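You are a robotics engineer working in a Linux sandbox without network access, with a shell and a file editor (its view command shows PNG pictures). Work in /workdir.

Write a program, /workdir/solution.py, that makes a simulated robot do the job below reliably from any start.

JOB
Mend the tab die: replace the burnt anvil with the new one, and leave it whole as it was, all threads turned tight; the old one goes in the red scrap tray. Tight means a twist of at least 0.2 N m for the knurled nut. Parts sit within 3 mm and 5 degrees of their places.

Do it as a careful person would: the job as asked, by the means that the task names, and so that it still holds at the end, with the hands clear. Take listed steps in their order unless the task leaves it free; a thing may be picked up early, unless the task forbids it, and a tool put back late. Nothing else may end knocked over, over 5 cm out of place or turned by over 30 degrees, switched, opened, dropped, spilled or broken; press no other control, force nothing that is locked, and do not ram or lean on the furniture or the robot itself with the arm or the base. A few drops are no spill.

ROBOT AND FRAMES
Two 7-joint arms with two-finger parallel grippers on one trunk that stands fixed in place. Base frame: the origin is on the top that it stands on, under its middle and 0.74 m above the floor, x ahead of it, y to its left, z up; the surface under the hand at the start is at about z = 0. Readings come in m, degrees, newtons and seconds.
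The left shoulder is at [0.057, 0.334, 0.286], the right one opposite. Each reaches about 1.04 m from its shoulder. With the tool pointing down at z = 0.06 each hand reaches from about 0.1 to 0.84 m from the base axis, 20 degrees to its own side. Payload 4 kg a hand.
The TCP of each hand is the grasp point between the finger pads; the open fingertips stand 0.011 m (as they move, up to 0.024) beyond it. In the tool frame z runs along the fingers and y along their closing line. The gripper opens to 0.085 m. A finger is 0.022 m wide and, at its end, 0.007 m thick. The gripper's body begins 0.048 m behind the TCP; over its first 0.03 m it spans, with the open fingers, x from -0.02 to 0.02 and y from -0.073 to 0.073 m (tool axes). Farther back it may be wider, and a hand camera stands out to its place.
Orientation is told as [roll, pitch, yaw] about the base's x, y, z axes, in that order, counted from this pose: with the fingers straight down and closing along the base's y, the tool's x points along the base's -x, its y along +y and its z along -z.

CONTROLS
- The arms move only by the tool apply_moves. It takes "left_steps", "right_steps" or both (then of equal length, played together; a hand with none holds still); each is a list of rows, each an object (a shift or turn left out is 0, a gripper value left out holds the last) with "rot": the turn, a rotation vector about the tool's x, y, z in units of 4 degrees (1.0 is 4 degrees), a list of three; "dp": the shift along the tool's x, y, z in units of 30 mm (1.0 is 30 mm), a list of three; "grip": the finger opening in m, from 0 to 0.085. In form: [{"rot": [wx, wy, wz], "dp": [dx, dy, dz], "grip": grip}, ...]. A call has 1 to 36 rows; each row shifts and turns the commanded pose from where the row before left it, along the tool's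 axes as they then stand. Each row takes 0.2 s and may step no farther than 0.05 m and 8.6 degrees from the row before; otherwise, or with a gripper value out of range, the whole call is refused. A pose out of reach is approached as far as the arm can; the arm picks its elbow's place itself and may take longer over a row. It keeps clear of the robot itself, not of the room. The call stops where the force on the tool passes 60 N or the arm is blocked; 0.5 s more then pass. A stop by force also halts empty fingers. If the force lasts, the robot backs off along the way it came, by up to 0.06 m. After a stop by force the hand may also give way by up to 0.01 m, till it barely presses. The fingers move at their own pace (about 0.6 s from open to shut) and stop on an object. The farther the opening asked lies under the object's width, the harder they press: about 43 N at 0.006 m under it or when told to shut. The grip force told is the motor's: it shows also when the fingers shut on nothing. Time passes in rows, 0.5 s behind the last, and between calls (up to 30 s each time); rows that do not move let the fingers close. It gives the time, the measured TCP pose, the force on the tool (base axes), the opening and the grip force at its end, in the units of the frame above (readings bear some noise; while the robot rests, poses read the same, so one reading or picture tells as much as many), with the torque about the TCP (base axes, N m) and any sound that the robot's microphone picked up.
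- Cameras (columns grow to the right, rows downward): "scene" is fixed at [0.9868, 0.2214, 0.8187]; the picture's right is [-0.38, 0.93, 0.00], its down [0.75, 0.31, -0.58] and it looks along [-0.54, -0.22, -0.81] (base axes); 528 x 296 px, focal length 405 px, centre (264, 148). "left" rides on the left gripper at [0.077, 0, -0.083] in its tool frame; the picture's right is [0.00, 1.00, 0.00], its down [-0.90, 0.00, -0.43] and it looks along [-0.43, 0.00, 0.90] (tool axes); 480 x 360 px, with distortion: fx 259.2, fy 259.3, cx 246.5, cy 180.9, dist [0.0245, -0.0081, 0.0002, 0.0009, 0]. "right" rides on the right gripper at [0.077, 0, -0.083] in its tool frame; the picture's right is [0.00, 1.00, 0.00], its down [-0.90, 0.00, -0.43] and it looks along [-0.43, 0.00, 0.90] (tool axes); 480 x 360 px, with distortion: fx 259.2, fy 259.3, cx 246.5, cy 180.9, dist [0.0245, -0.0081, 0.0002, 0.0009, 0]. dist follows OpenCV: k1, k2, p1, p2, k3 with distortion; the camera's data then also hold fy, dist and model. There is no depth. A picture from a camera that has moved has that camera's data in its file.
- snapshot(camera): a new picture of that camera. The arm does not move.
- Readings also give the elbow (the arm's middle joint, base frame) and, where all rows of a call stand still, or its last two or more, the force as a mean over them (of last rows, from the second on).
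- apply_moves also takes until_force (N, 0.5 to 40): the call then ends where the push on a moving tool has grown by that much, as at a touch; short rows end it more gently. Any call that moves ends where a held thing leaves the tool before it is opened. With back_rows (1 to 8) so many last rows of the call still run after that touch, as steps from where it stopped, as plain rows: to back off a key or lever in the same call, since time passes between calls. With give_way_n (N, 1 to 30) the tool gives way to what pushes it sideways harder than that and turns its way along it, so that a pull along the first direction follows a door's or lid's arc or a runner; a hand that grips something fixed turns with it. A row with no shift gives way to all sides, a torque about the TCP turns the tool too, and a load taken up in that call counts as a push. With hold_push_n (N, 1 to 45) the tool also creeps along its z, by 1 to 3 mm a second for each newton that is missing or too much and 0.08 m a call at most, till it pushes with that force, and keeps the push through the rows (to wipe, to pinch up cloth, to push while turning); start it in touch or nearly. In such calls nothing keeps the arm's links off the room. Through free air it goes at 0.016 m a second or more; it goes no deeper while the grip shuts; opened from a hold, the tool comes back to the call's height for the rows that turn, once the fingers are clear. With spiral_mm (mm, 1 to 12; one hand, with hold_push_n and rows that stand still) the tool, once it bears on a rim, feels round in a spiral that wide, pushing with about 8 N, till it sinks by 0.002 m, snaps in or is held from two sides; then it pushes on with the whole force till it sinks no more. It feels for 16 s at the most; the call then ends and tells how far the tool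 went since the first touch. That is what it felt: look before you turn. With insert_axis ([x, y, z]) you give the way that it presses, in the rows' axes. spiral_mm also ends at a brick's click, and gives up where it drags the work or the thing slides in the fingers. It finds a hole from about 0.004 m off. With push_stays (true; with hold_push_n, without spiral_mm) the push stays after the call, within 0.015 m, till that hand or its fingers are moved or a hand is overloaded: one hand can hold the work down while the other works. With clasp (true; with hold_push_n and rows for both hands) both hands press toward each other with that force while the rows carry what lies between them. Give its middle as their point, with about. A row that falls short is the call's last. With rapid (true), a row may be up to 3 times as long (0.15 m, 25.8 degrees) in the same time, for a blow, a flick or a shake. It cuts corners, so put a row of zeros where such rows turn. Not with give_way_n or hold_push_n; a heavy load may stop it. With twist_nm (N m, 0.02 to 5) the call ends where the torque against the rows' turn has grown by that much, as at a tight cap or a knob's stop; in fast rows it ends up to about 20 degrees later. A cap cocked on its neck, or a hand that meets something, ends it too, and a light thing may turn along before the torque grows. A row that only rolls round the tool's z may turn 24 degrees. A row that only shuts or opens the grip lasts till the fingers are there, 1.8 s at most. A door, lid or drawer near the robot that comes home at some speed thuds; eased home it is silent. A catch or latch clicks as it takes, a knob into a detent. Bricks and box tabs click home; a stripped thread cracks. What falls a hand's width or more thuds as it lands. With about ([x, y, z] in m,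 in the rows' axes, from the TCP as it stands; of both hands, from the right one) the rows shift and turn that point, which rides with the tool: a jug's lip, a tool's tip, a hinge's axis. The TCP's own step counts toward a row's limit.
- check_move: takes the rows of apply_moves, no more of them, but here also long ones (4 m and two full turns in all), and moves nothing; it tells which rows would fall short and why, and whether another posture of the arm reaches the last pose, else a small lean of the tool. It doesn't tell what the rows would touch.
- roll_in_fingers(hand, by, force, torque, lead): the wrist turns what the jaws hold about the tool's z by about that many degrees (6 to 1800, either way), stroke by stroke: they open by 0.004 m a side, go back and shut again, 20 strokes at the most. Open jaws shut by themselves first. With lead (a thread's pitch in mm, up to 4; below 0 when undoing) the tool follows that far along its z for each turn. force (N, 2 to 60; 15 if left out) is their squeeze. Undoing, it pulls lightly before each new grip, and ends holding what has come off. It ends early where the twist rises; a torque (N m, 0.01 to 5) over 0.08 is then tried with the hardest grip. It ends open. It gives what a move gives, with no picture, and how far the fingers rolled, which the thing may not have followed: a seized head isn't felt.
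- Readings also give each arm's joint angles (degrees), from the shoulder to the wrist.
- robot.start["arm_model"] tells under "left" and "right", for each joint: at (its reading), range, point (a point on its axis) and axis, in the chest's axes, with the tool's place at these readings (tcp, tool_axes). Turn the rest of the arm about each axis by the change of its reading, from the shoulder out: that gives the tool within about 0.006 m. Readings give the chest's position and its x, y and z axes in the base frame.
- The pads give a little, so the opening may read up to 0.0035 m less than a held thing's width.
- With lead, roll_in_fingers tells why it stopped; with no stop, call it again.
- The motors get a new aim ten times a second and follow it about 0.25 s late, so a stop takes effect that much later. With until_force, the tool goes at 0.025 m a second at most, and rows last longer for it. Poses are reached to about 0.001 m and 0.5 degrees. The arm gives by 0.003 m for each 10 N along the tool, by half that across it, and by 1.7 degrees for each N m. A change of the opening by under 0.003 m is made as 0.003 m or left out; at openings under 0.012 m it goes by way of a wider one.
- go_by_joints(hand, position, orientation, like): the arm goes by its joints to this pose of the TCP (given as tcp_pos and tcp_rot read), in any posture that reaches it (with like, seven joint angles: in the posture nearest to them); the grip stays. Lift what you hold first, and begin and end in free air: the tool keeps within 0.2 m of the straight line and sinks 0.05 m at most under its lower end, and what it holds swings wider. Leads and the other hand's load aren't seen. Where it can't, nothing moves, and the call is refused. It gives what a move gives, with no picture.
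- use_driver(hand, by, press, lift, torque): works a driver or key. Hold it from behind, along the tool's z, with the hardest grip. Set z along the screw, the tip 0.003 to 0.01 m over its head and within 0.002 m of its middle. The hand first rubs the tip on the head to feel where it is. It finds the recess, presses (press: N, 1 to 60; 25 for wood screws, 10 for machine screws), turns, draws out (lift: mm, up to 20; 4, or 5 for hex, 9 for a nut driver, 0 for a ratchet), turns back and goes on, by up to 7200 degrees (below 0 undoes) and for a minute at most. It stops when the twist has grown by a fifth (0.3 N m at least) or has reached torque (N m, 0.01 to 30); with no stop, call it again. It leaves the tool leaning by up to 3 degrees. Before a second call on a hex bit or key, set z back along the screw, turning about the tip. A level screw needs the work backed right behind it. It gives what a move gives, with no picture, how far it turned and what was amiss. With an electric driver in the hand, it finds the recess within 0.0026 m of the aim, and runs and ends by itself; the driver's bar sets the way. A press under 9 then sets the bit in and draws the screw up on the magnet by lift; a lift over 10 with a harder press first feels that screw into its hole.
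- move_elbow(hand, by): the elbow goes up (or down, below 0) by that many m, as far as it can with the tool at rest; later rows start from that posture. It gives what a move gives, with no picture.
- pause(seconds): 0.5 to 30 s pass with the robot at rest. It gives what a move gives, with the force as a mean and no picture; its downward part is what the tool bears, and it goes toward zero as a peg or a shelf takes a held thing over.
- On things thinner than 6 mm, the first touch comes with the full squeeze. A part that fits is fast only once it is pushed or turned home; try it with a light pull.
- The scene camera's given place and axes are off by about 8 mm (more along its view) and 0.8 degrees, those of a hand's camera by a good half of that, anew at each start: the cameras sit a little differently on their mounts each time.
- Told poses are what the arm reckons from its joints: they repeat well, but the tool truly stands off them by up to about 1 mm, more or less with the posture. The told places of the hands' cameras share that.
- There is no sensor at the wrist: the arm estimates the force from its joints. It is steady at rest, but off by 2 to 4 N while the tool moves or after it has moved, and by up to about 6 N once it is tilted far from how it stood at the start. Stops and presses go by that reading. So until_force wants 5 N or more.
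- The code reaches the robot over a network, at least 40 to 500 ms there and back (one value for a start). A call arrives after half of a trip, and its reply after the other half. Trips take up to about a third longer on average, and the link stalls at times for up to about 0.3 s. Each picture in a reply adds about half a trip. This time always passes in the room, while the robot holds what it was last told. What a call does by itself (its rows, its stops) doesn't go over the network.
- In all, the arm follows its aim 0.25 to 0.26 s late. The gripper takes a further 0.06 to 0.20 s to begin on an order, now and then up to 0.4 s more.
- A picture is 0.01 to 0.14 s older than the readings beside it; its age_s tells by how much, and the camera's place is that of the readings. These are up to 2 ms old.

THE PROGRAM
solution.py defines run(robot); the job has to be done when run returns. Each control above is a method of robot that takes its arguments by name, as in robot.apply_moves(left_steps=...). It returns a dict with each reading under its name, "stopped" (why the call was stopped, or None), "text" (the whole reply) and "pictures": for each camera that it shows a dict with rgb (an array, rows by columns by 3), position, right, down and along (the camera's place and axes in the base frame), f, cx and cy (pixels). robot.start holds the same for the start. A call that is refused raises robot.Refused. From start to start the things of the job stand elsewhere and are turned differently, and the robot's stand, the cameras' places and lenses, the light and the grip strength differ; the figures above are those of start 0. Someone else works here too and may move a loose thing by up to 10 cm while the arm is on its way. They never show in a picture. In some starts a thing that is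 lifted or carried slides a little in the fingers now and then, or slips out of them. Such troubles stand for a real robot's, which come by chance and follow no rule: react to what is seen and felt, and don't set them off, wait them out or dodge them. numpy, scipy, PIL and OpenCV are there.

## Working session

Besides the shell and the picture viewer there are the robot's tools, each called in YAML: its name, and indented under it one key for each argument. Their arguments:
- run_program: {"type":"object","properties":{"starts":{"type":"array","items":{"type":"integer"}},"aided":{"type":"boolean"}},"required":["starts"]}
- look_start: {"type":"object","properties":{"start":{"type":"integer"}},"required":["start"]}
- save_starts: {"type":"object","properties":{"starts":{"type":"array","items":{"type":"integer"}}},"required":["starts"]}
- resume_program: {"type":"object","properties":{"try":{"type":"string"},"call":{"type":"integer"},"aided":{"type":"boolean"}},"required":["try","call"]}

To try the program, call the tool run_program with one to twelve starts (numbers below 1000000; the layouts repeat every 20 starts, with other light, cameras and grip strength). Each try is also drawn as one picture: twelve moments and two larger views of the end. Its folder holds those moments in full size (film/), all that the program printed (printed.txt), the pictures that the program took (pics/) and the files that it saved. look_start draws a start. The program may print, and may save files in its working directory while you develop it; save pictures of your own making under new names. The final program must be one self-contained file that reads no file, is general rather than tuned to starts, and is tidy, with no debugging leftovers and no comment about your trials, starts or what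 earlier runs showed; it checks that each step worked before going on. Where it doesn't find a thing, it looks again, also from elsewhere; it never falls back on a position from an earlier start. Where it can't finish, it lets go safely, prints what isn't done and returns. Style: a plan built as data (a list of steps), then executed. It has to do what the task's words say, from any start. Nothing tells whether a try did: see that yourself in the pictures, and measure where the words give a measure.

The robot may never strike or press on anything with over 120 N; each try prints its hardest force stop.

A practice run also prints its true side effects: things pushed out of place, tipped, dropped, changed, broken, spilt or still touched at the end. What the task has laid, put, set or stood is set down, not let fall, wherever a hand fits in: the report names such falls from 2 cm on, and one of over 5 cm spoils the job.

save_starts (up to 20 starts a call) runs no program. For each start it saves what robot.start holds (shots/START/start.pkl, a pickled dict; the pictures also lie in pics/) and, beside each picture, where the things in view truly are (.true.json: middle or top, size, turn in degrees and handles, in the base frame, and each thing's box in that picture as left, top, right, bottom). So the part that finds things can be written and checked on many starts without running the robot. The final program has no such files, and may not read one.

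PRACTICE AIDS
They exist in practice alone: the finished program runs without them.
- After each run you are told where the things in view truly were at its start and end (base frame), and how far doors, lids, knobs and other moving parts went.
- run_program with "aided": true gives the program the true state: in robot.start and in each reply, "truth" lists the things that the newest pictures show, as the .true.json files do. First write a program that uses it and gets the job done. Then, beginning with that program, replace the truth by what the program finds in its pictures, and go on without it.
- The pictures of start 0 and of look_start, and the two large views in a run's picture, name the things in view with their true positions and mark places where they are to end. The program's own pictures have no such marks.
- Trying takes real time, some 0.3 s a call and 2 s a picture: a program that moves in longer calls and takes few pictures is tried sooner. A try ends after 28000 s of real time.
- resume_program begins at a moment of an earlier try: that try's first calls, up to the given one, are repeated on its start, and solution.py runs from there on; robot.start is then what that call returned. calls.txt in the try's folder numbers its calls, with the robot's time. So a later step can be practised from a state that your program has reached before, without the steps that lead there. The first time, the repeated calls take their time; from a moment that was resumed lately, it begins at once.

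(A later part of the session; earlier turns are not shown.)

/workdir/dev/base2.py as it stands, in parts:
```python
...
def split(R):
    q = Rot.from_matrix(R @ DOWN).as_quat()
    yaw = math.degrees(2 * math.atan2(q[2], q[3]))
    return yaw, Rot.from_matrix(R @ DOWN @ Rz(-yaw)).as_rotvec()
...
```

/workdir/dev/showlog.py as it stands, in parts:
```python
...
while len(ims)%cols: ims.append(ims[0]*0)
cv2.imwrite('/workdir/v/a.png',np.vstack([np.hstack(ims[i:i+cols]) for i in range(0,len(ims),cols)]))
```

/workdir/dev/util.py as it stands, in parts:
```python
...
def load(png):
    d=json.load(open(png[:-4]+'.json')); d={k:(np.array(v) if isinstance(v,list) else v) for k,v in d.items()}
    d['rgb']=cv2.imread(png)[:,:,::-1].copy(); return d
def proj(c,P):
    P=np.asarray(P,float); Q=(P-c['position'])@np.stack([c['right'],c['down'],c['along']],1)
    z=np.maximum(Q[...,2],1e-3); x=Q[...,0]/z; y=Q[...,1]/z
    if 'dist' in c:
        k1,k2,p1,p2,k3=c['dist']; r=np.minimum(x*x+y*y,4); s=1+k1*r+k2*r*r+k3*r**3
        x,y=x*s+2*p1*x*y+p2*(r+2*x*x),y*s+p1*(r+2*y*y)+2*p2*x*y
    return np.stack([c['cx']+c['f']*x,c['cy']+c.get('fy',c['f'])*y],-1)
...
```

```bash
cd /workdir; mkdir -p src; cat > src/10_base.py <<'EOF'
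import itertools
import math
from dataclasses import dataclass, field

import cv2
import numpy as np
from scipy.optimize import least_squares
from scipy.spatial.transform import Rotation

MM = 0.001
UP = np.array([0.0, 0.0, 1.0])


class Trouble(Exception):
    """A step cannot be completed."""


# ---------------------------------------------------------------------------
# Poses: 4x4 matrices, lengths in metres, angles in degrees
# ---------------------------------------------------------------------------

def pose(xyz=(0, 0, 0), turn=(0, 0, 0)):
    """A pose from a position and a rotation vector."""
    matrix = np.eye(4)
    matrix[:3, :3] = cv2.Rodrigues(np.radians(np.asarray(turn, float)))[0]
    matrix[:3, 3] = xyz
    return matrix


def shift(x=0.0, y=0.0, z=0.0):
    return pose((x, y, z))


def spin(x=0.0, y=0.0, z=0.0):
    return pose(turn=(x, y, z))


def inverse(matrix):
    result = np.eye(4)
    result[:3, :3] = matrix[:3, :3].T
    result[:3, 3] = -matrix[:3, :3].T @ matrix[:3, 3]
    return result


def transform(matrix, points):
    return np.asarray(points, float) @ matrix[:3, :3].T + matrix[:3, 3]


def place_of(matrix):
    return matrix[:3, 3].copy()


def turn_of(matrix):
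    return Rotation.from_matrix(matrix[:3, :3]).as_rotvec(degrees=True)


def yaw_of(matrix):
    return math.degrees(math.atan2(matrix[1, 0], matrix[0, 0]))


def tilt_of(matrix):
    return math.degrees(math.acos(np.clip(matrix[2, 2], -1, 1)))


def norm(vector):
    return float(np.linalg.norm(vector))


def unit(vectors):
    return vectors / np.maximum(np.linalg.norm(vectors, axis=-1, keepdims=True), 1e-12)


def wrap(angle):
    return (angle + 180) % 360 - 180


def apart(a, b):
    """Distance and angle between two poses."""
    return norm(a[:3, 3] - b[:3, 3]), norm(turn_of(inverse(a) @ b))


DOWN = spin(y=180)
EOF
cat > dev/geo.py <<'EOF'
exec(open('/workdir/src/10_base.py').read())
import pickle, json
np.set_printoptions(suppress=True,linewidth=200,precision=3)
class Shape:
    def __init__(self, boxes=(), rods=(), slots=(), holes=(), plain=(), counts=None):
        self.boxes = [np.array(b, float).reshape(3, 2) * MM for b in boxes]
        self.rods = [np.array(r, float) * MM for r in list(rods)+list(plain)]
        self.nrod=len(rods)
        rows=[]; self.counts=[]; eye=np.eye(3); it=iter(counts) if counts else None
        def cnt(L):
            n=next(it) if it else max(4,int(L/(2*MM))); self.counts.append(n); return n
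        def line(a,b,n1,n2):
            n=cnt(norm(b-a)); t=unit(b-a)
            for s in np.linspace(0,1,n): rows.append(np.r_[a+t*MM+(b-a-2*t*MM)*s,t,n1,n2,len(self.counts)])
        def ring(x,y,r,z,up,out):
            n=max(12,cnt(2*math.pi*r))
            for a in np.linspace(0,2*math.pi,n,endpoint=False):
                d=np.array([math.cos(a),math.sin(a),0]); rows.append(np.r_[np.array([x,y,z])+r*d,np.cross(UP,d),UP*up,d*out,len(self.counts)])
        for box in self.boxes:
            for k,i,j in ((0,2,1),(1,2,0),(2,0,1)):
                for si,sj in itertools.product((0,1),(0,1)):
                    a=np.zeros(3); a[i]=box[i,si]; a[j]=box[j,sj]
                    line(a+eye[k]*box[k,0],a+eye[k]*box[k,1],eye[i]*(2*si-1),eye[j]*(2*sj-1))
        for x,y,r,z0,z1 in self.rods[:self.nrod]:
            ring(x,y,r,z1,1,1); ring(x,y,r,z0,-1,1)
        for x0,x1,y0,y1,z in np.array(slots).reshape(-1,5)*MM:
            c=np.array([[x0,y0,z],[x1,y0,z],[x1,y1,z],[x0,y1,z]])
            for k in range(4): line(c[k],c[(k+1)%4],UP,UP)
        for x,y,r,z in np.array(holes).reshape(-1,4)*MM: ring(x,y,r,z,1,0)
        A=np.array(rows); self.P,self.T,self.N1,self.N2,self.id=A[:,:3],A[:,3:6],A[:,6:9],A[:,9:12],A[:,12].astype(int)
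    def hides(self,pts,eye,grow=-0.3*MM):
        d=eye-pts; d=np.where(abs(d)<1e-9,1e-9,d); hit=np.zeros(len(pts),bool)
        for b in self.boxes:
            t0=(b[:,0]-grow-pts)/d; t1=(b[:,1]+grow-pts)/d
            lo=np.minimum(t0,t1).max(1); hi=np.maximum(t0,t1).min(1); hit|=(np.maximum(lo,0)<np.minimum(hi,1))
        for x,y,r,z0,z1 in self.rods:
            q=pts[:,:2]-[x,y]; a=(d[:,:2]**2).sum(1); b=(q*d[:,:2]).sum(1); disc=b*b-a*((q*q).sum(1)-(r+grow)**2); s=np.sqrt(np.maximum(disc,0))
            t0=(z0-grow-pts[:,2])/d[:,2]; t1=(z1+grow-pts[:,2])/d[:,2]
            lo=np.maximum((-b-s)/a,np.minimum(t0,t1)); hi=np.minimum((-b+s)/a,np.maximum(t0,t1)); hit|=(disc>0)&(np.maximum(lo,0)<np.minimum(hi,1))
        return hit
def camT(c):
    T=np.eye(4); T[:3,:3]=Rotation.from_matrix(np.stack([c['right'],c['down'],c['along']],1)).as_matrix(); T[:3,3]=c['position']; return T
def pix(c,Q):
    z=np.maximum(Q[...,2],1e-3); x=Q[...,0]/z; y=Q[...,1]/z
    k1,k2,p1,p2,k3=c.get('dist',np.zeros(5)); r=np.minimum(x*x+y*y,3); s=1+k1*r+k2*r*r+k3*r**3
    x,y=x*s+2*p1*x*y+p2*(r+2*x*x),y*s+p1*(r+2*y*y)+2*p2*x*y
    return np.stack([c['cx']+c['f']*x,c['cy']+c.get('fy',c['f'])*y],-1)
def edges(img,uv,n,reach):
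    t=np.arange(-reach-1,reach+1.01,0.5); tan=n[:,::-1]*[1,-1]
    prof=0
    for s in (-1.2,0,1.2):
        g=(uv[:,None]+n[:,None]*t[None,:,None]+s*tan[:,None]).astype(np.float32)
        prof=prof+cv2.remap(img,g[...,0],g[...,1],cv2.INTER_CUBIC,borderMode=cv2.BORDER_REPLICATE)/3
    g=np.linalg.norm(prof[:,2:]-prof[:,:-2],axis=2); t=t[1:-1]
    pk=(g[:,1:-1]>=g[:,2:])&(g[:,1:-1]>=g[:,:-2])
    sc=np.sqrt(g[:,1:-1])*np.exp(-0.5*(t[1:-1]/reach)**2*1.5)*pk
    k=sc.argmax(1)+1; i=np.arange(len(uv)); a,b,c=g[i,k-1],g[i,k],g[i,k+1]
    off=t[k]+0.25*(a-c)/np.minimum(a-2*b+c,-1e-6)
    return np.clip(off,-reach,reach),b*(sc.max(1)>0)
def tip(g): return 0.011+math.sqrt(0.057**2-(g/2-0.005)**2)-0.043
def fingers(g):
    h=g/2/MM; z=tip(g)/MM; B=[]
    for s in (1,-1):
        for x,y0,y1,z0,z1 in ((11.5,h-.5,h+8,z-38,z+1),(11.5,h+7,h+14,z-45,z-3),(20,h+1,h+24,z-60,z-38),(20,h/2,75,z-90,z-50)):
            B.append((-x,x,*sorted((s*y0,s*y1)),z0,z1))
    return Shape(B)
EOF
cat > dev/fit1.py <<'EOF'
exec(open('/workdir/dev/geo.py').read())
import sys
G=dict(bx=80,by0=-42,by1=50,bz=20,px=22,py=14,pz=30,sx=14,sy0=23,sy1=43,sz=40,lug=100,lugy=11,lugz=4,
       shx=72,shy0=-36,shy1=12,shz0=72,shz1=86,barx=68,bary0=-29,bary1=-7,barz0=89,barz1=103,
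       kx=26,ky0=-15,ky1=46,kz0=40,kz1=48,nr=13,ny=33,nz0=48,nz1=62,hr=3,postx=55,posty=-18,postr=5,postz=98,holer=6.3,
       ax=11,anx=4,any=6,az=52,abx=7,aby=10,abz=40,wx=4.7,wy=6.7,khr=3.4,pkx=7.5,pky=10.5,studr=2.5,studz=56,f=259.2,du=0,dv=0)
try: G.update(json.load(open('/workdir/dev/G.json')))
except Exception: pass
def parts(G,C={}):
    g=type('g',(),G); S={}
    def mk(n,**k):
        S[n]=Shape(counts=C.get(n),**k); C.setdefault(n,S[n].counts)
    mk('base',boxes=[(-g.bx,g.bx,g.by0,g.by1,0,g.bz),(-g.px,g.px,-g.py,g.py,g.bz,g.pz),(-g.sx,g.sx,g.sy0,g.sy1,g.bz,g.sz),(g.bx,g.lug,-g.lugy,g.lugy,0,g.lugz),(-g.lug,-g.bx,-g.lugy,g.lugy,0,g.lugz)],
       plain=[(s*g.postx,g.posty,12,20,61) for s in (1,-1)]+[(s*g.postx,g.posty,6,20,g.postz-3) for s in (1,-1)]+[(0,g.ny,3,40,g.studz-1)],holes=[(s*g.postx,g.posty,g.postr,g.postz) for s in (1,-1)]+[(0,g.ny,g.studr,g.studz)],slots=[(s*g.ax-g.pkx,s*g.ax+g.pkx,-g.pky,g.pky,g.pz) for s in (1,-1)])
    mk('shoe',boxes=[(-g.shx,g.shx,g.shy0,g.shy1,g.shz0,g.shz1)])
    mk('bar',boxes=[(-g.barx,g.barx,g.bary0,g.bary1,g.barz0,g.barz1)])
    mk('keeper',boxes=[(-g.kx,g.kx,g.ky0,g.ky1,g.kz0,g.kz1)])
    mk('nut',rods=[(0,g.ny,g.nr,g.nz0,g.nz1)],holes=[(0,g.ny,g.hr,g.nz1)])
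    for n,s in (('anvil',1),('burnt',-1)):
        mk(n,boxes=[(s*g.ax-g.abx,s*g.ax+g.abx,-g.aby,g.aby,24,g.abz),(s*g.ax-g.anx,s*g.ax+g.anx,-g.any,g.any,g.abz,g.az)])
    return S
ALL=['base','shoe','bar','keeper','nut','anvil','burnt']
def views():
    V=[]
    def add(run,tags,have):
        for e in pickle.load(open(f'/workdir/runs/{run}/log.pkl','rb')):
            if e['tag'] in tags: V.append(dict(e,have=have))
    add('010_start6',('survey','calib','over stop bar'),ALL)
    add('010_start6',('over upper die shoe',),[a for a in ALL if a!='bar'])
    add('010_start6',('over nut','at nut'),['base','keeper','nut','anvil','burnt'])
    add('011_start6',('over keeper plate','at keeper plate'),['base','keeper','anvil','burnt'])
    add('011_start6',('open','over burnt anvil','at burnt anvil'),['base','anvil','burnt'])
    add('011_start6',('empty',),['base','anvil'])
    for v in V:
        v['img']=cv2.GaussianBlur(v['pic']['rgb'].astype(np.float32),(0,0),0.6); v['T']=camT(v['pic']); t=np.eye(4); t[:3,3],t[:3,:3]=v['tcp']; v['tool']=t; v['fing']=fingers(v['gap'])
    return V
def pj(v,G,Q):
    c=dict(v['pic']); c['f']=G['f']; c['fy']=G['f']+0.1; c['cx']+=G['du']; c['cy']+=G['dv']; return pix(c,Q)
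def match(v,G,S,cam,die,reach):
    M=inverse(cam)@die; eye=inverse(M)[:3,3]; out=[]
    for n in v['have']:
        s=S[n]; d=eye-s.P; ok=((d*s.N1).sum(1)>0)|((d*s.N2).sum(1)>0)
        for m in v['have']: ok&=~S[m].hides(s.P,eye)
        W=inverse(v['tool'])@die; ok&=~v['fing'].hides(transform(W,s.P),transform(W,eye),2*MM)
        uv=pj(v,G,transform(M,s.P)); t=unit(pj(v,G,transform(M,s.P+s.T*1e-4))-uv); nn=t[:,::-1]*[1,-1]
        ok&=(uv>5).all(1)&(uv<[475,355]).all(1)
        i=np.flatnonzero(ok)
        if len(i)==0: continue
        off,st=edges(v['img'],uv[i],nn[i],reach); k=st>5
        top=np.where(s.N1[i,2]>0.5,1,0.4)
        out.append((n,i[k],(uv[i]+nn[i]*off[:,None])[k],nn[i][k],(np.minimum(st/20,1)*top)[k]))
    return out
def draw(v,G,S,cam,die,ms,sc=2):
    im=cv2.resize(v['pic']['rgb'][:,:,::-1],None,fx=sc,fy=sc,interpolation=cv2.INTER_CUBIC); M=inverse(cam)@die
    for n,i,q,nn,w in ms:
        for p,r in zip(pj(v,G,transform(M,S[n].P[i])),q): cv2.circle(im,tuple(((p+.5)*sc).astype(int)),1,(0,255,0) if norm(p-r)<0.7 else (255,0,255),-1)
    return im[::-1,::-1]
if __name__=='__main__':
    V=views(); x=np.array(G.get('x',[0.0]*10),float); names=sys.argv[2].split(',') if len(sys.argv)>2 else []
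    def un(x):
        H=dict(G); H.update(zip(names,x[10:10+len(names)])); return pose(x[:3]*MM,x[3:6]),pose([0.5,0.025,0]+x[6:9]*MM,(0,0,x[9])),H
    x=np.r_[x[:10],[G[n] for n in names],np.zeros(3*len(V))]
    dv=lambda x,k: shift(*x[10+len(names)+3*k:][:3]*MM)
    for reach in map(float,sys.argv[1].split(',')):
        mt,die,H=un(x); S=parts(H); MS=[match(v,H,S,dv(x,k)@v['T']@mt,die,reach) for k,v in enumerate(V)]
        cache={}
        def res(x):
            mt,die,H=un(x); key=tuple(x[10:10+len(names)])
            if key not in cache: cache[key]=parts(H)
            S=cache[key]; r=[]
            for k,(v,ms) in enumerate(zip(V,MS)):
                M=inverse(dv(x,k)@v['T']@mt)@die
                for n,i,q,nn,w in ms: r.append(((pj(v,H,transform(M,S[n].P[i]))-q)*nn).sum(1)*w)
            pri=x[10+len(names):]*0.3
            return np.concatenate(r+[np.repeat(pri,30),np.repeat([x[8]*0.3],30),(x[10:10+len(names)]-[G[n] for n in names])*0.05])
        s=least_squares(res,x,loss='cauchy',f_scale=max(0.3,reach/6),max_nfev=8); x=s.x
        print(reach,len(s.fun),np.median(abs(s.fun)).round(3),x[:10])
    mt,die,H=un(x); print({n:round(float(H[n]),1) for n in names}); print('view shifts sd',x[10+len(names):].reshape(-1,3).std(0))
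    H['x']=list(x[:10]); json.dump(H,open('/workdir/dev/G.json','w')); S=parts(H)
    pickle.dump((x[10+len(names):].reshape(-1,3)),open('/workdir/dev/dv.pkl','wb'))
    ims=[draw(V[k],H,S,dv(x,k)@V[k]['T']@mt,die,MS[k])[130:620,160:800] for k in (1,3,7,8,12,18)]
    cv2.imwrite('/workdir/v/a.png',np.vstack([np.hstack(ims[:3]),np.hstack(ims[3:])]))
EOF
rm -f dev/G.json; time python3 dev/fit1.py 14,10,6,3
```

```text
14.0 15326 0.857 [ 2.294 -0.948  3.006  0.88  -0.201  0.468 -0.482  0.251  0.01  -0.269]
10.0 15589 0.465 [ 1.162 -2.601  3.088  0.705  0.092  0.165 -0.118  0.729  0.019  0.112]
6.0 15551 0.349 [ 0.716 -3.512  3.091  0.51   0.227 -0.009  0.008  0.765  0.015  0.313]
3.0 15209 0.263 [ 0.636 -3.86   3.312  0.431  0.271  0.034  0.078  0.668  0.009  0.245]
{}
view shifts sd [0.299 0.326 0.508]
real	0m15.548s
user	0m19.458s
sys	0m0.388s
```

View /workdir/v/a.png

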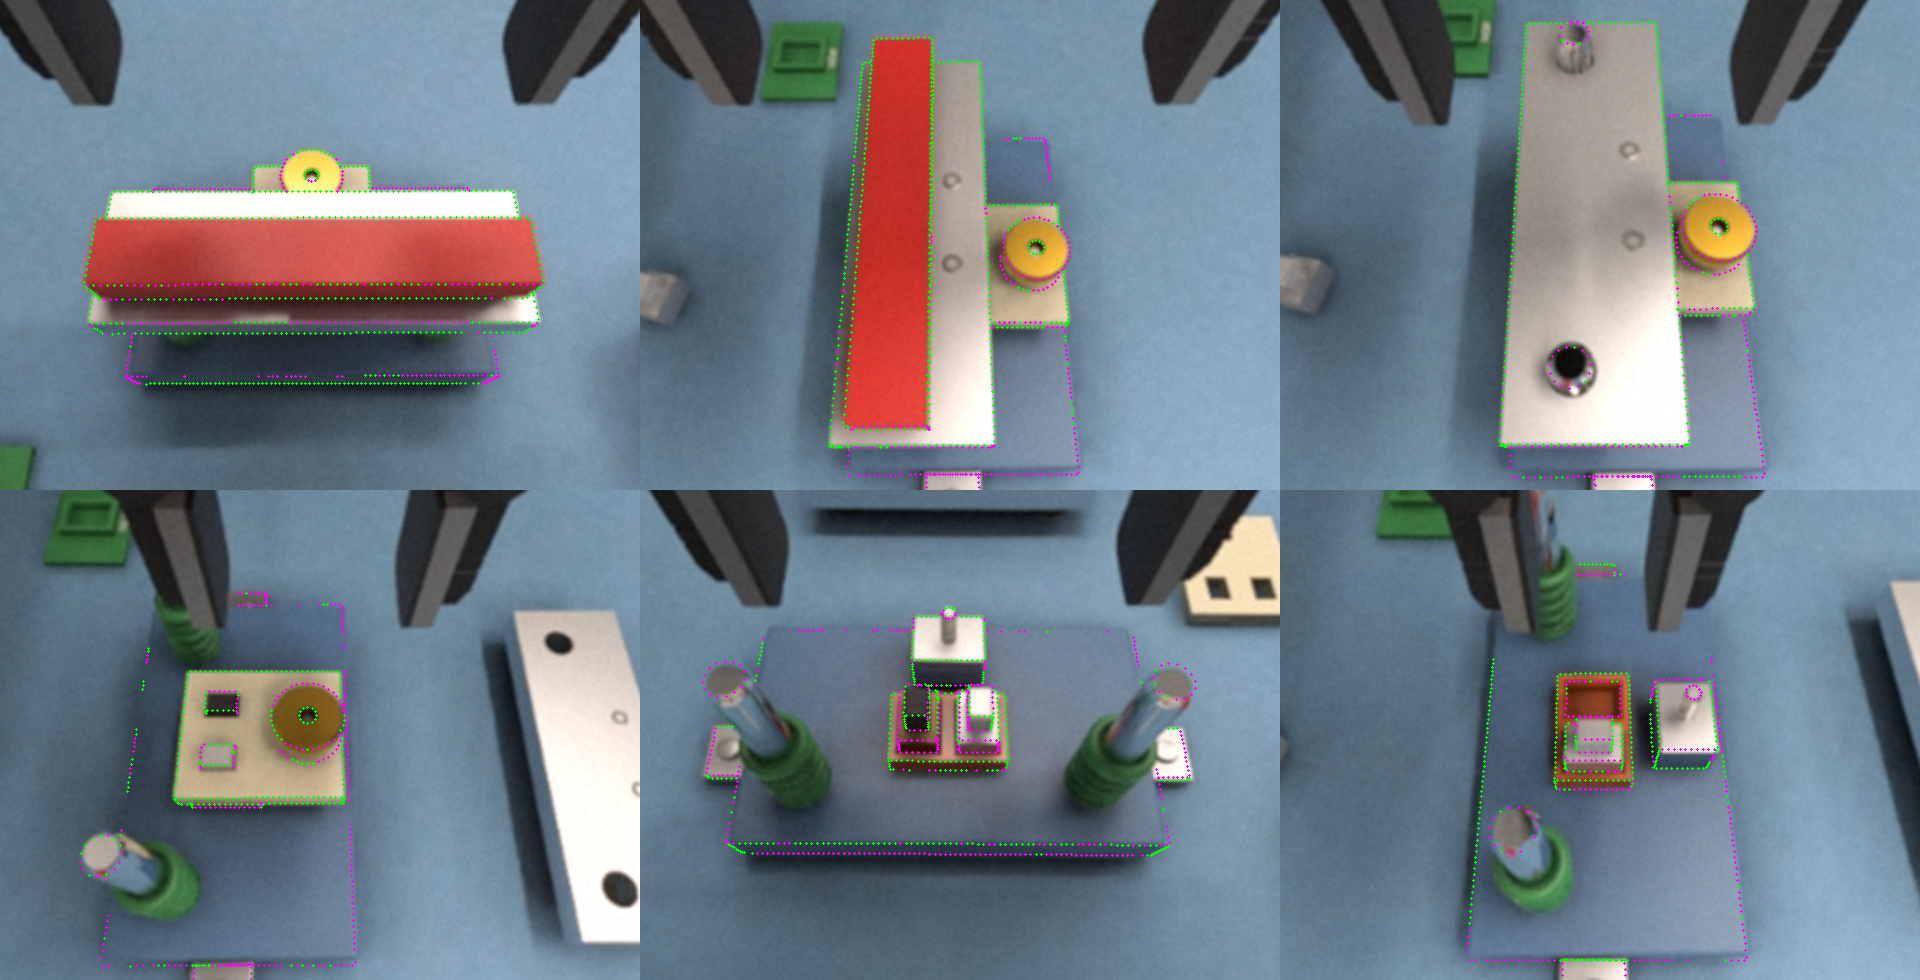

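```bash
cd /workdir; time python3 dev/fit1.py 4,3,2,2 bx,by0,by1,bz,px,py,pz,sx,sy0,sy1,sz,lug,lugy,lugz,shy0,shy1,shz0,bary0,bary1,barz0,barx,kx,ky0,ky1,kz0,kz1,nr,ny,nz1,hr,postx,posty,postr,postz,ax,anx,any,az,abx,aby,abz,pkx,pky,studr,studz,du,dv,f
```

```text
4.0 15492 0.178 [ 1.377 -3.998  3.863  0.306 -0.086  0.059  0.137  0.418  0.002  0.135]
3.0 15575 0.158 [ 1.253 -3.919  3.067  0.371 -0.099  0.005  0.097  0.433  0.002  0.191]
2.0 15652 0.141 [ 1.031 -3.716  3.45   0.513 -0.004 -0.105  0.057  0.454  0.002  0.295]
2.0 15665 0.14 [ 1.099 -3.619  3.469  0.538 -0.069 -0.098  0.045  0.472  0.001  0.28 ]
{'bx': 78.0, 'by0': -41.7, 'by1': 51.0, 'bz': 20.9, 'px': 21.6, 'py': 14.0, 'pz': 32.0, 'sx': 13.7, 'sy0': 23.5, 'sy1': 43.8, 'sz': 39.2, 'lug': 99.9, 'lugy': 11.8, 'lugz': 5.4, 'shy0': -36.2, 'shy1': 11.9, 'shz0': 73.5, 'bary0': -29.0, 'bary1': -7.2, 'barz0': 90.5, 'barx': 67.8, 'kx': 26.1, 'ky0': -15.2, 'ky1': 46.1, 'kz0': 40.6, 'kz1': 48.0, 'nr': 12.1, 'ny': 33.0, 'nz1': 62.3, 'hr': 3.1, 'postx': 53.9, 'posty': -18.0, 'postr': 4.2, 'postz': 98.4, 'ax': 10.7, 'anx': 4.5, 'any': 6.0, 'az': 50.6, 'abx': 7.2, 'aby': 10.2, 'abz': 40.1, 'pkx': 8.5, 'pky': 11.2, 'studr': 1.8, 'studz': 57.3, 'du': -1.1, 'dv': -0.5, 'f': 259.3}
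view shifts sd [0.188 0.14  0.19 ]
real	1m25.748s
user	1m25.755s
sys	0m0.672s
```

```bash
cd /workdir; ls; ls dev src runs; cat src/10_base.py; cat dev/geo.py
```

```text
dev
pics
runs
shots
solution.py
src
start0
v
dev:
G.json
base.py
base2.py
crop.py
dv.pkl
fit1.py
geo.py
mont.py
showlog.py
util.py

runs:
002_start0
003_start0
004_start0
005_start0
006_start0
006_start6
007_start6
008_start6
009_start6
010_start6
011_start6
012_start6

src:
10_base.py
import itertools
import math
from dataclasses import dataclass, field

import cv2
import numpy as np
from scipy.optimize import least_squares
from scipy.spatial.transform import Rotation

MM = 0.001
UP = np.array([0.0, 0.0, 1.0])


class Trouble(Exception):
    """A step cannot be completed."""


# ---------------------------------------------------------------------------
# Poses: 4x4 matrices, lengths in metres, angles in degrees
# ---------------------------------------------------------------------------

def pose(xyz=(0, 0, 0), turn=(0, 0, 0)):
    """A pose from a position and a rotation vector."""
    matrix = np.eye(4)
    matrix[:3, :3] = cv2.Rodrigues(np.radians(np.asarray(turn, float)))[0]
    matrix[:3, 3] = xyz
    return matrix


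def shift(x=0.0, y=0.0, z=0.0):
    return pose((x, y, z))


def spin(x=0.0, y=0.0, z=0.0):
    return pose(turn=(x, y, z))


def inverse(matrix):
    result = np.eye(4)
    result[:3, :3] = matrix[:3, :3].T
    result[:3, 3] = -matrix[:3, :3].T @ matrix[:3, 3]
    return result


def transform(matrix, points):
    return np.asarray(points, float) @ matrix[:3, :3].T + matrix[:3, 3]


def place_of(matrix):
    return matrix[:3, 3].copy()


def turn_of(matrix):
    return Rotation.from_matrix(matrix[:3, :3]).as_rotvec(degrees=True)


def yaw_of(matrix):
    return math.degrees(math.atan2(matrix[1, 0], matrix[0, 0]))


def tilt_of(matrix):
    return math.degrees(math.acos(np.clip(matrix[2, 2], -1, 1)))


def norm(vector):
    return float(np.linalg.norm(vector))


def unit(vectors):
    return vectors / np.maximum(np.linalg.norm(vectors, axis=-1, keepdims=True), 1e-12)


def wrap(angle):
    return (angle + 180) % 360 - 180


def apart(a, b):
    """Distance and angle between two poses."""
    return norm(a[:3, 3] - b[:3, 3]), norm(turn_of(inverse(a) @ b))


DOWN = spin(y=180)
exec(open('/workdir/src/10_base.py').read())
import pickle, json
np.set_printoptions(suppress=True,linewidth=200,precision=3)
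class Shape:
    def __init__(self, boxes=(), rods=(), slots=(), holes=(), plain=(), counts=None):
        self.boxes = [np.array(b, float).reshape(3, 2) * MM for b in boxes]
        self.rods = [np.array(r, float) * MM for r in list(rods)+list(plain)]
        self.nrod=len(rods)
        rows=[]; self.counts=[]; eye=np.eye(3); it=iter(counts) if counts else None
        def cnt(L):
            n=next(it) if it else max(4,int(L/(2*MM))); self.counts.append(n); return n
        def line(a,b,n1,n2):
            n=cnt(norm(b-a)); t=unit(b-a)
            for s in np.linspace(0,1,n): rows.append(np.r_[a+t*MM+(b-a-2*t*MM)*s,t,n1,n2,len(self.counts)])
        def ring(x,y,r,z,up,out):
            n=max(12,cnt(2*math.pi*r))
            for a in np.linspace(0,2*math.pi,n,endpoint=False):
                d=np.array([math.cos(a),math.sin(a),0]); rows.append(np.r_[np.array([x,y,z])+r*d,np.cross(UP,d),UP*up,d*out,len(self.counts)])
        for box in self.boxes:
            for k,i,j in ((0,2,1),(1,2,0),(2,0,1)):
                for si,sj in itertools.product((0,1),(0,1)):
                    a=np.zeros(3); a[i]=box[i,si]; a[j]=box[j,sj]
                    line(a+eye[k]*box[k,0],a+eye[k]*box[k,1],eye[i]*(2*si-1),eye[j]*(2*sj-1))
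        for x,y,r,z0,z1 in self.rods[:self.nrod]:
            ring(x,y,r,z1,1,1); ring(x,y,r,z0,-1,1)
        for x0,x1,y0,y1,z in np.array(slots).reshape(-1,5)*MM:
            c=np.array([[x0,y0,z],[x1,y0,z],[x1,y1,z],[x0,y1,z]])
            for k in range(4): line(c[k],c[(k+1)%4],UP,UP)
        for x,y,r,z in np.array(holes).reshape(-1,4)*MM: ring(x,y,r,z,1,0)
        A=np.array(rows); self.P,self.T,self.N1,self.N2,self.id=A[:,:3],A[:,3:6],A[:,6:9],A[:,9:12],A[:,12].astype(int)
    def hides(self,pts,eye,grow=-0.3*MM):
        d=eye-pts; d=np.where(abs(d)<1e-9,1e-9,d); hit=np.zeros(len(pts),bool)
        for b in self.boxes:
            t0=(b[:,0]-grow-pts)/d; t1=(b[:,1]+grow-pts)/d
            lo=np.minimum(t0,t1).max(1); hi=np.maximum(t0,t1).min(1); hit|=(np.maximum(lo,0)<np.minimum(hi,1))
        for x,y,r,z0,z1 in self.rods:
            q=pts[:,:2]-[x,y]; a=(d[:,:2]**2).sum(1); b=(q*d[:,:2]).sum(1); disc=b*b-a*((q*q).sum(1)-(r+grow)**2); s=np.sqrt(np.maximum(disc,0))
            t0=(z0-grow-pts[:,2])/d[:,2]; t1=(z1+grow-pts[:,2])/d[:,2]
            lo=np.maximum((-b-s)/a,np.minimum(t0,t1)); hi=np.minimum((-b+s)/a,np.maximum(t0,t1)); hit|=(disc>0)&(np.maximum(lo,0)<np.minimum(hi,1))
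        return hit
def camT(c):
    T=np.eye(4); T[:3,:3]=Rotation.from_matrix(np.stack([c['right'],c['down'],c['along']],1)).as_matrix(); T[:3,3]=c['position']; return T
def pix(c,Q):
    z=np.maximum(Q[...,2],1e-3); x=Q[...,0]/z; y=Q[...,1]/z
    k1,k2,p1,p2,k3=c.get('dist',np.zeros(5)); r=np.minimum(x*x+y*y,3); s=1+k1*r+k2*r*r+k3*r**3
    x,y=x*s+2*p1*x*y+p2*(r+2*x*x),y*s+p1*(r+2*y*y)+2*p2*x*y
    return np.stack([c['cx']+c['f']*x,c['cy']+c.get('fy',c['f'])*y],-1)
def edges(img,uv,n,reach):
    t=np.arange(-reach-1,reach+1.01,0.5); tan=n[:,::-1]*[1,-1]
    prof=0
    for s in (-1.2,0,1.2):
        g=(uv[:,None]+n[:,None]*t[None,:,None]+s*tan[:,None]).astype(np.float32)
        prof=prof+cv2.remap(img,g[...,0],g[...,1],cv2.INTER_CUBIC,borderMode=cv2.BORDER_REPLICATE)/3
    g=np.linalg.norm(prof[:,2:]-prof[:,:-2],axis=2); t=t[1:-1]
    pk=(g[:,1:-1]>=g[:,2:])&(g[:,1:-1]>=g[:,:-2])
    sc=np.sqrt(g[:,1:-1])*np.exp(-0.5*(t[1:-1]/reach)**2*1.5)*pk
    k=sc.argmax(1)+1; i=np.arange(len(uv)); a,b,c=g[i,k-1],g[i,k],g[i,k+1]
    off=t[k]+0.25*(a-c)/np.minimum(a-2*b+c,-1e-6)
    return np.clip(off,-reach,reach),b*(sc.max(1)>0)
def tip(g): return 0.011+math.sqrt(0.057**2-(g/2-0.005)**2)-0.043
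def fingers(g):
    h=g/2/MM; z=tip(g)/MM; B=[]
    for s in (1,-1):
        for x,y0,y1,z0,z1 in ((11.5,h-.5,h+8,z-38,z+1),(11.5,h+7,h+14,z-45,z-3),(20,h+1,h+24,z-60,z-38),(20,h/2,75,z-90,z-50)):
            B.append((-x,x,*sorted((s*y0,s*y1)),z0,z1))
    return Shape(B)
```

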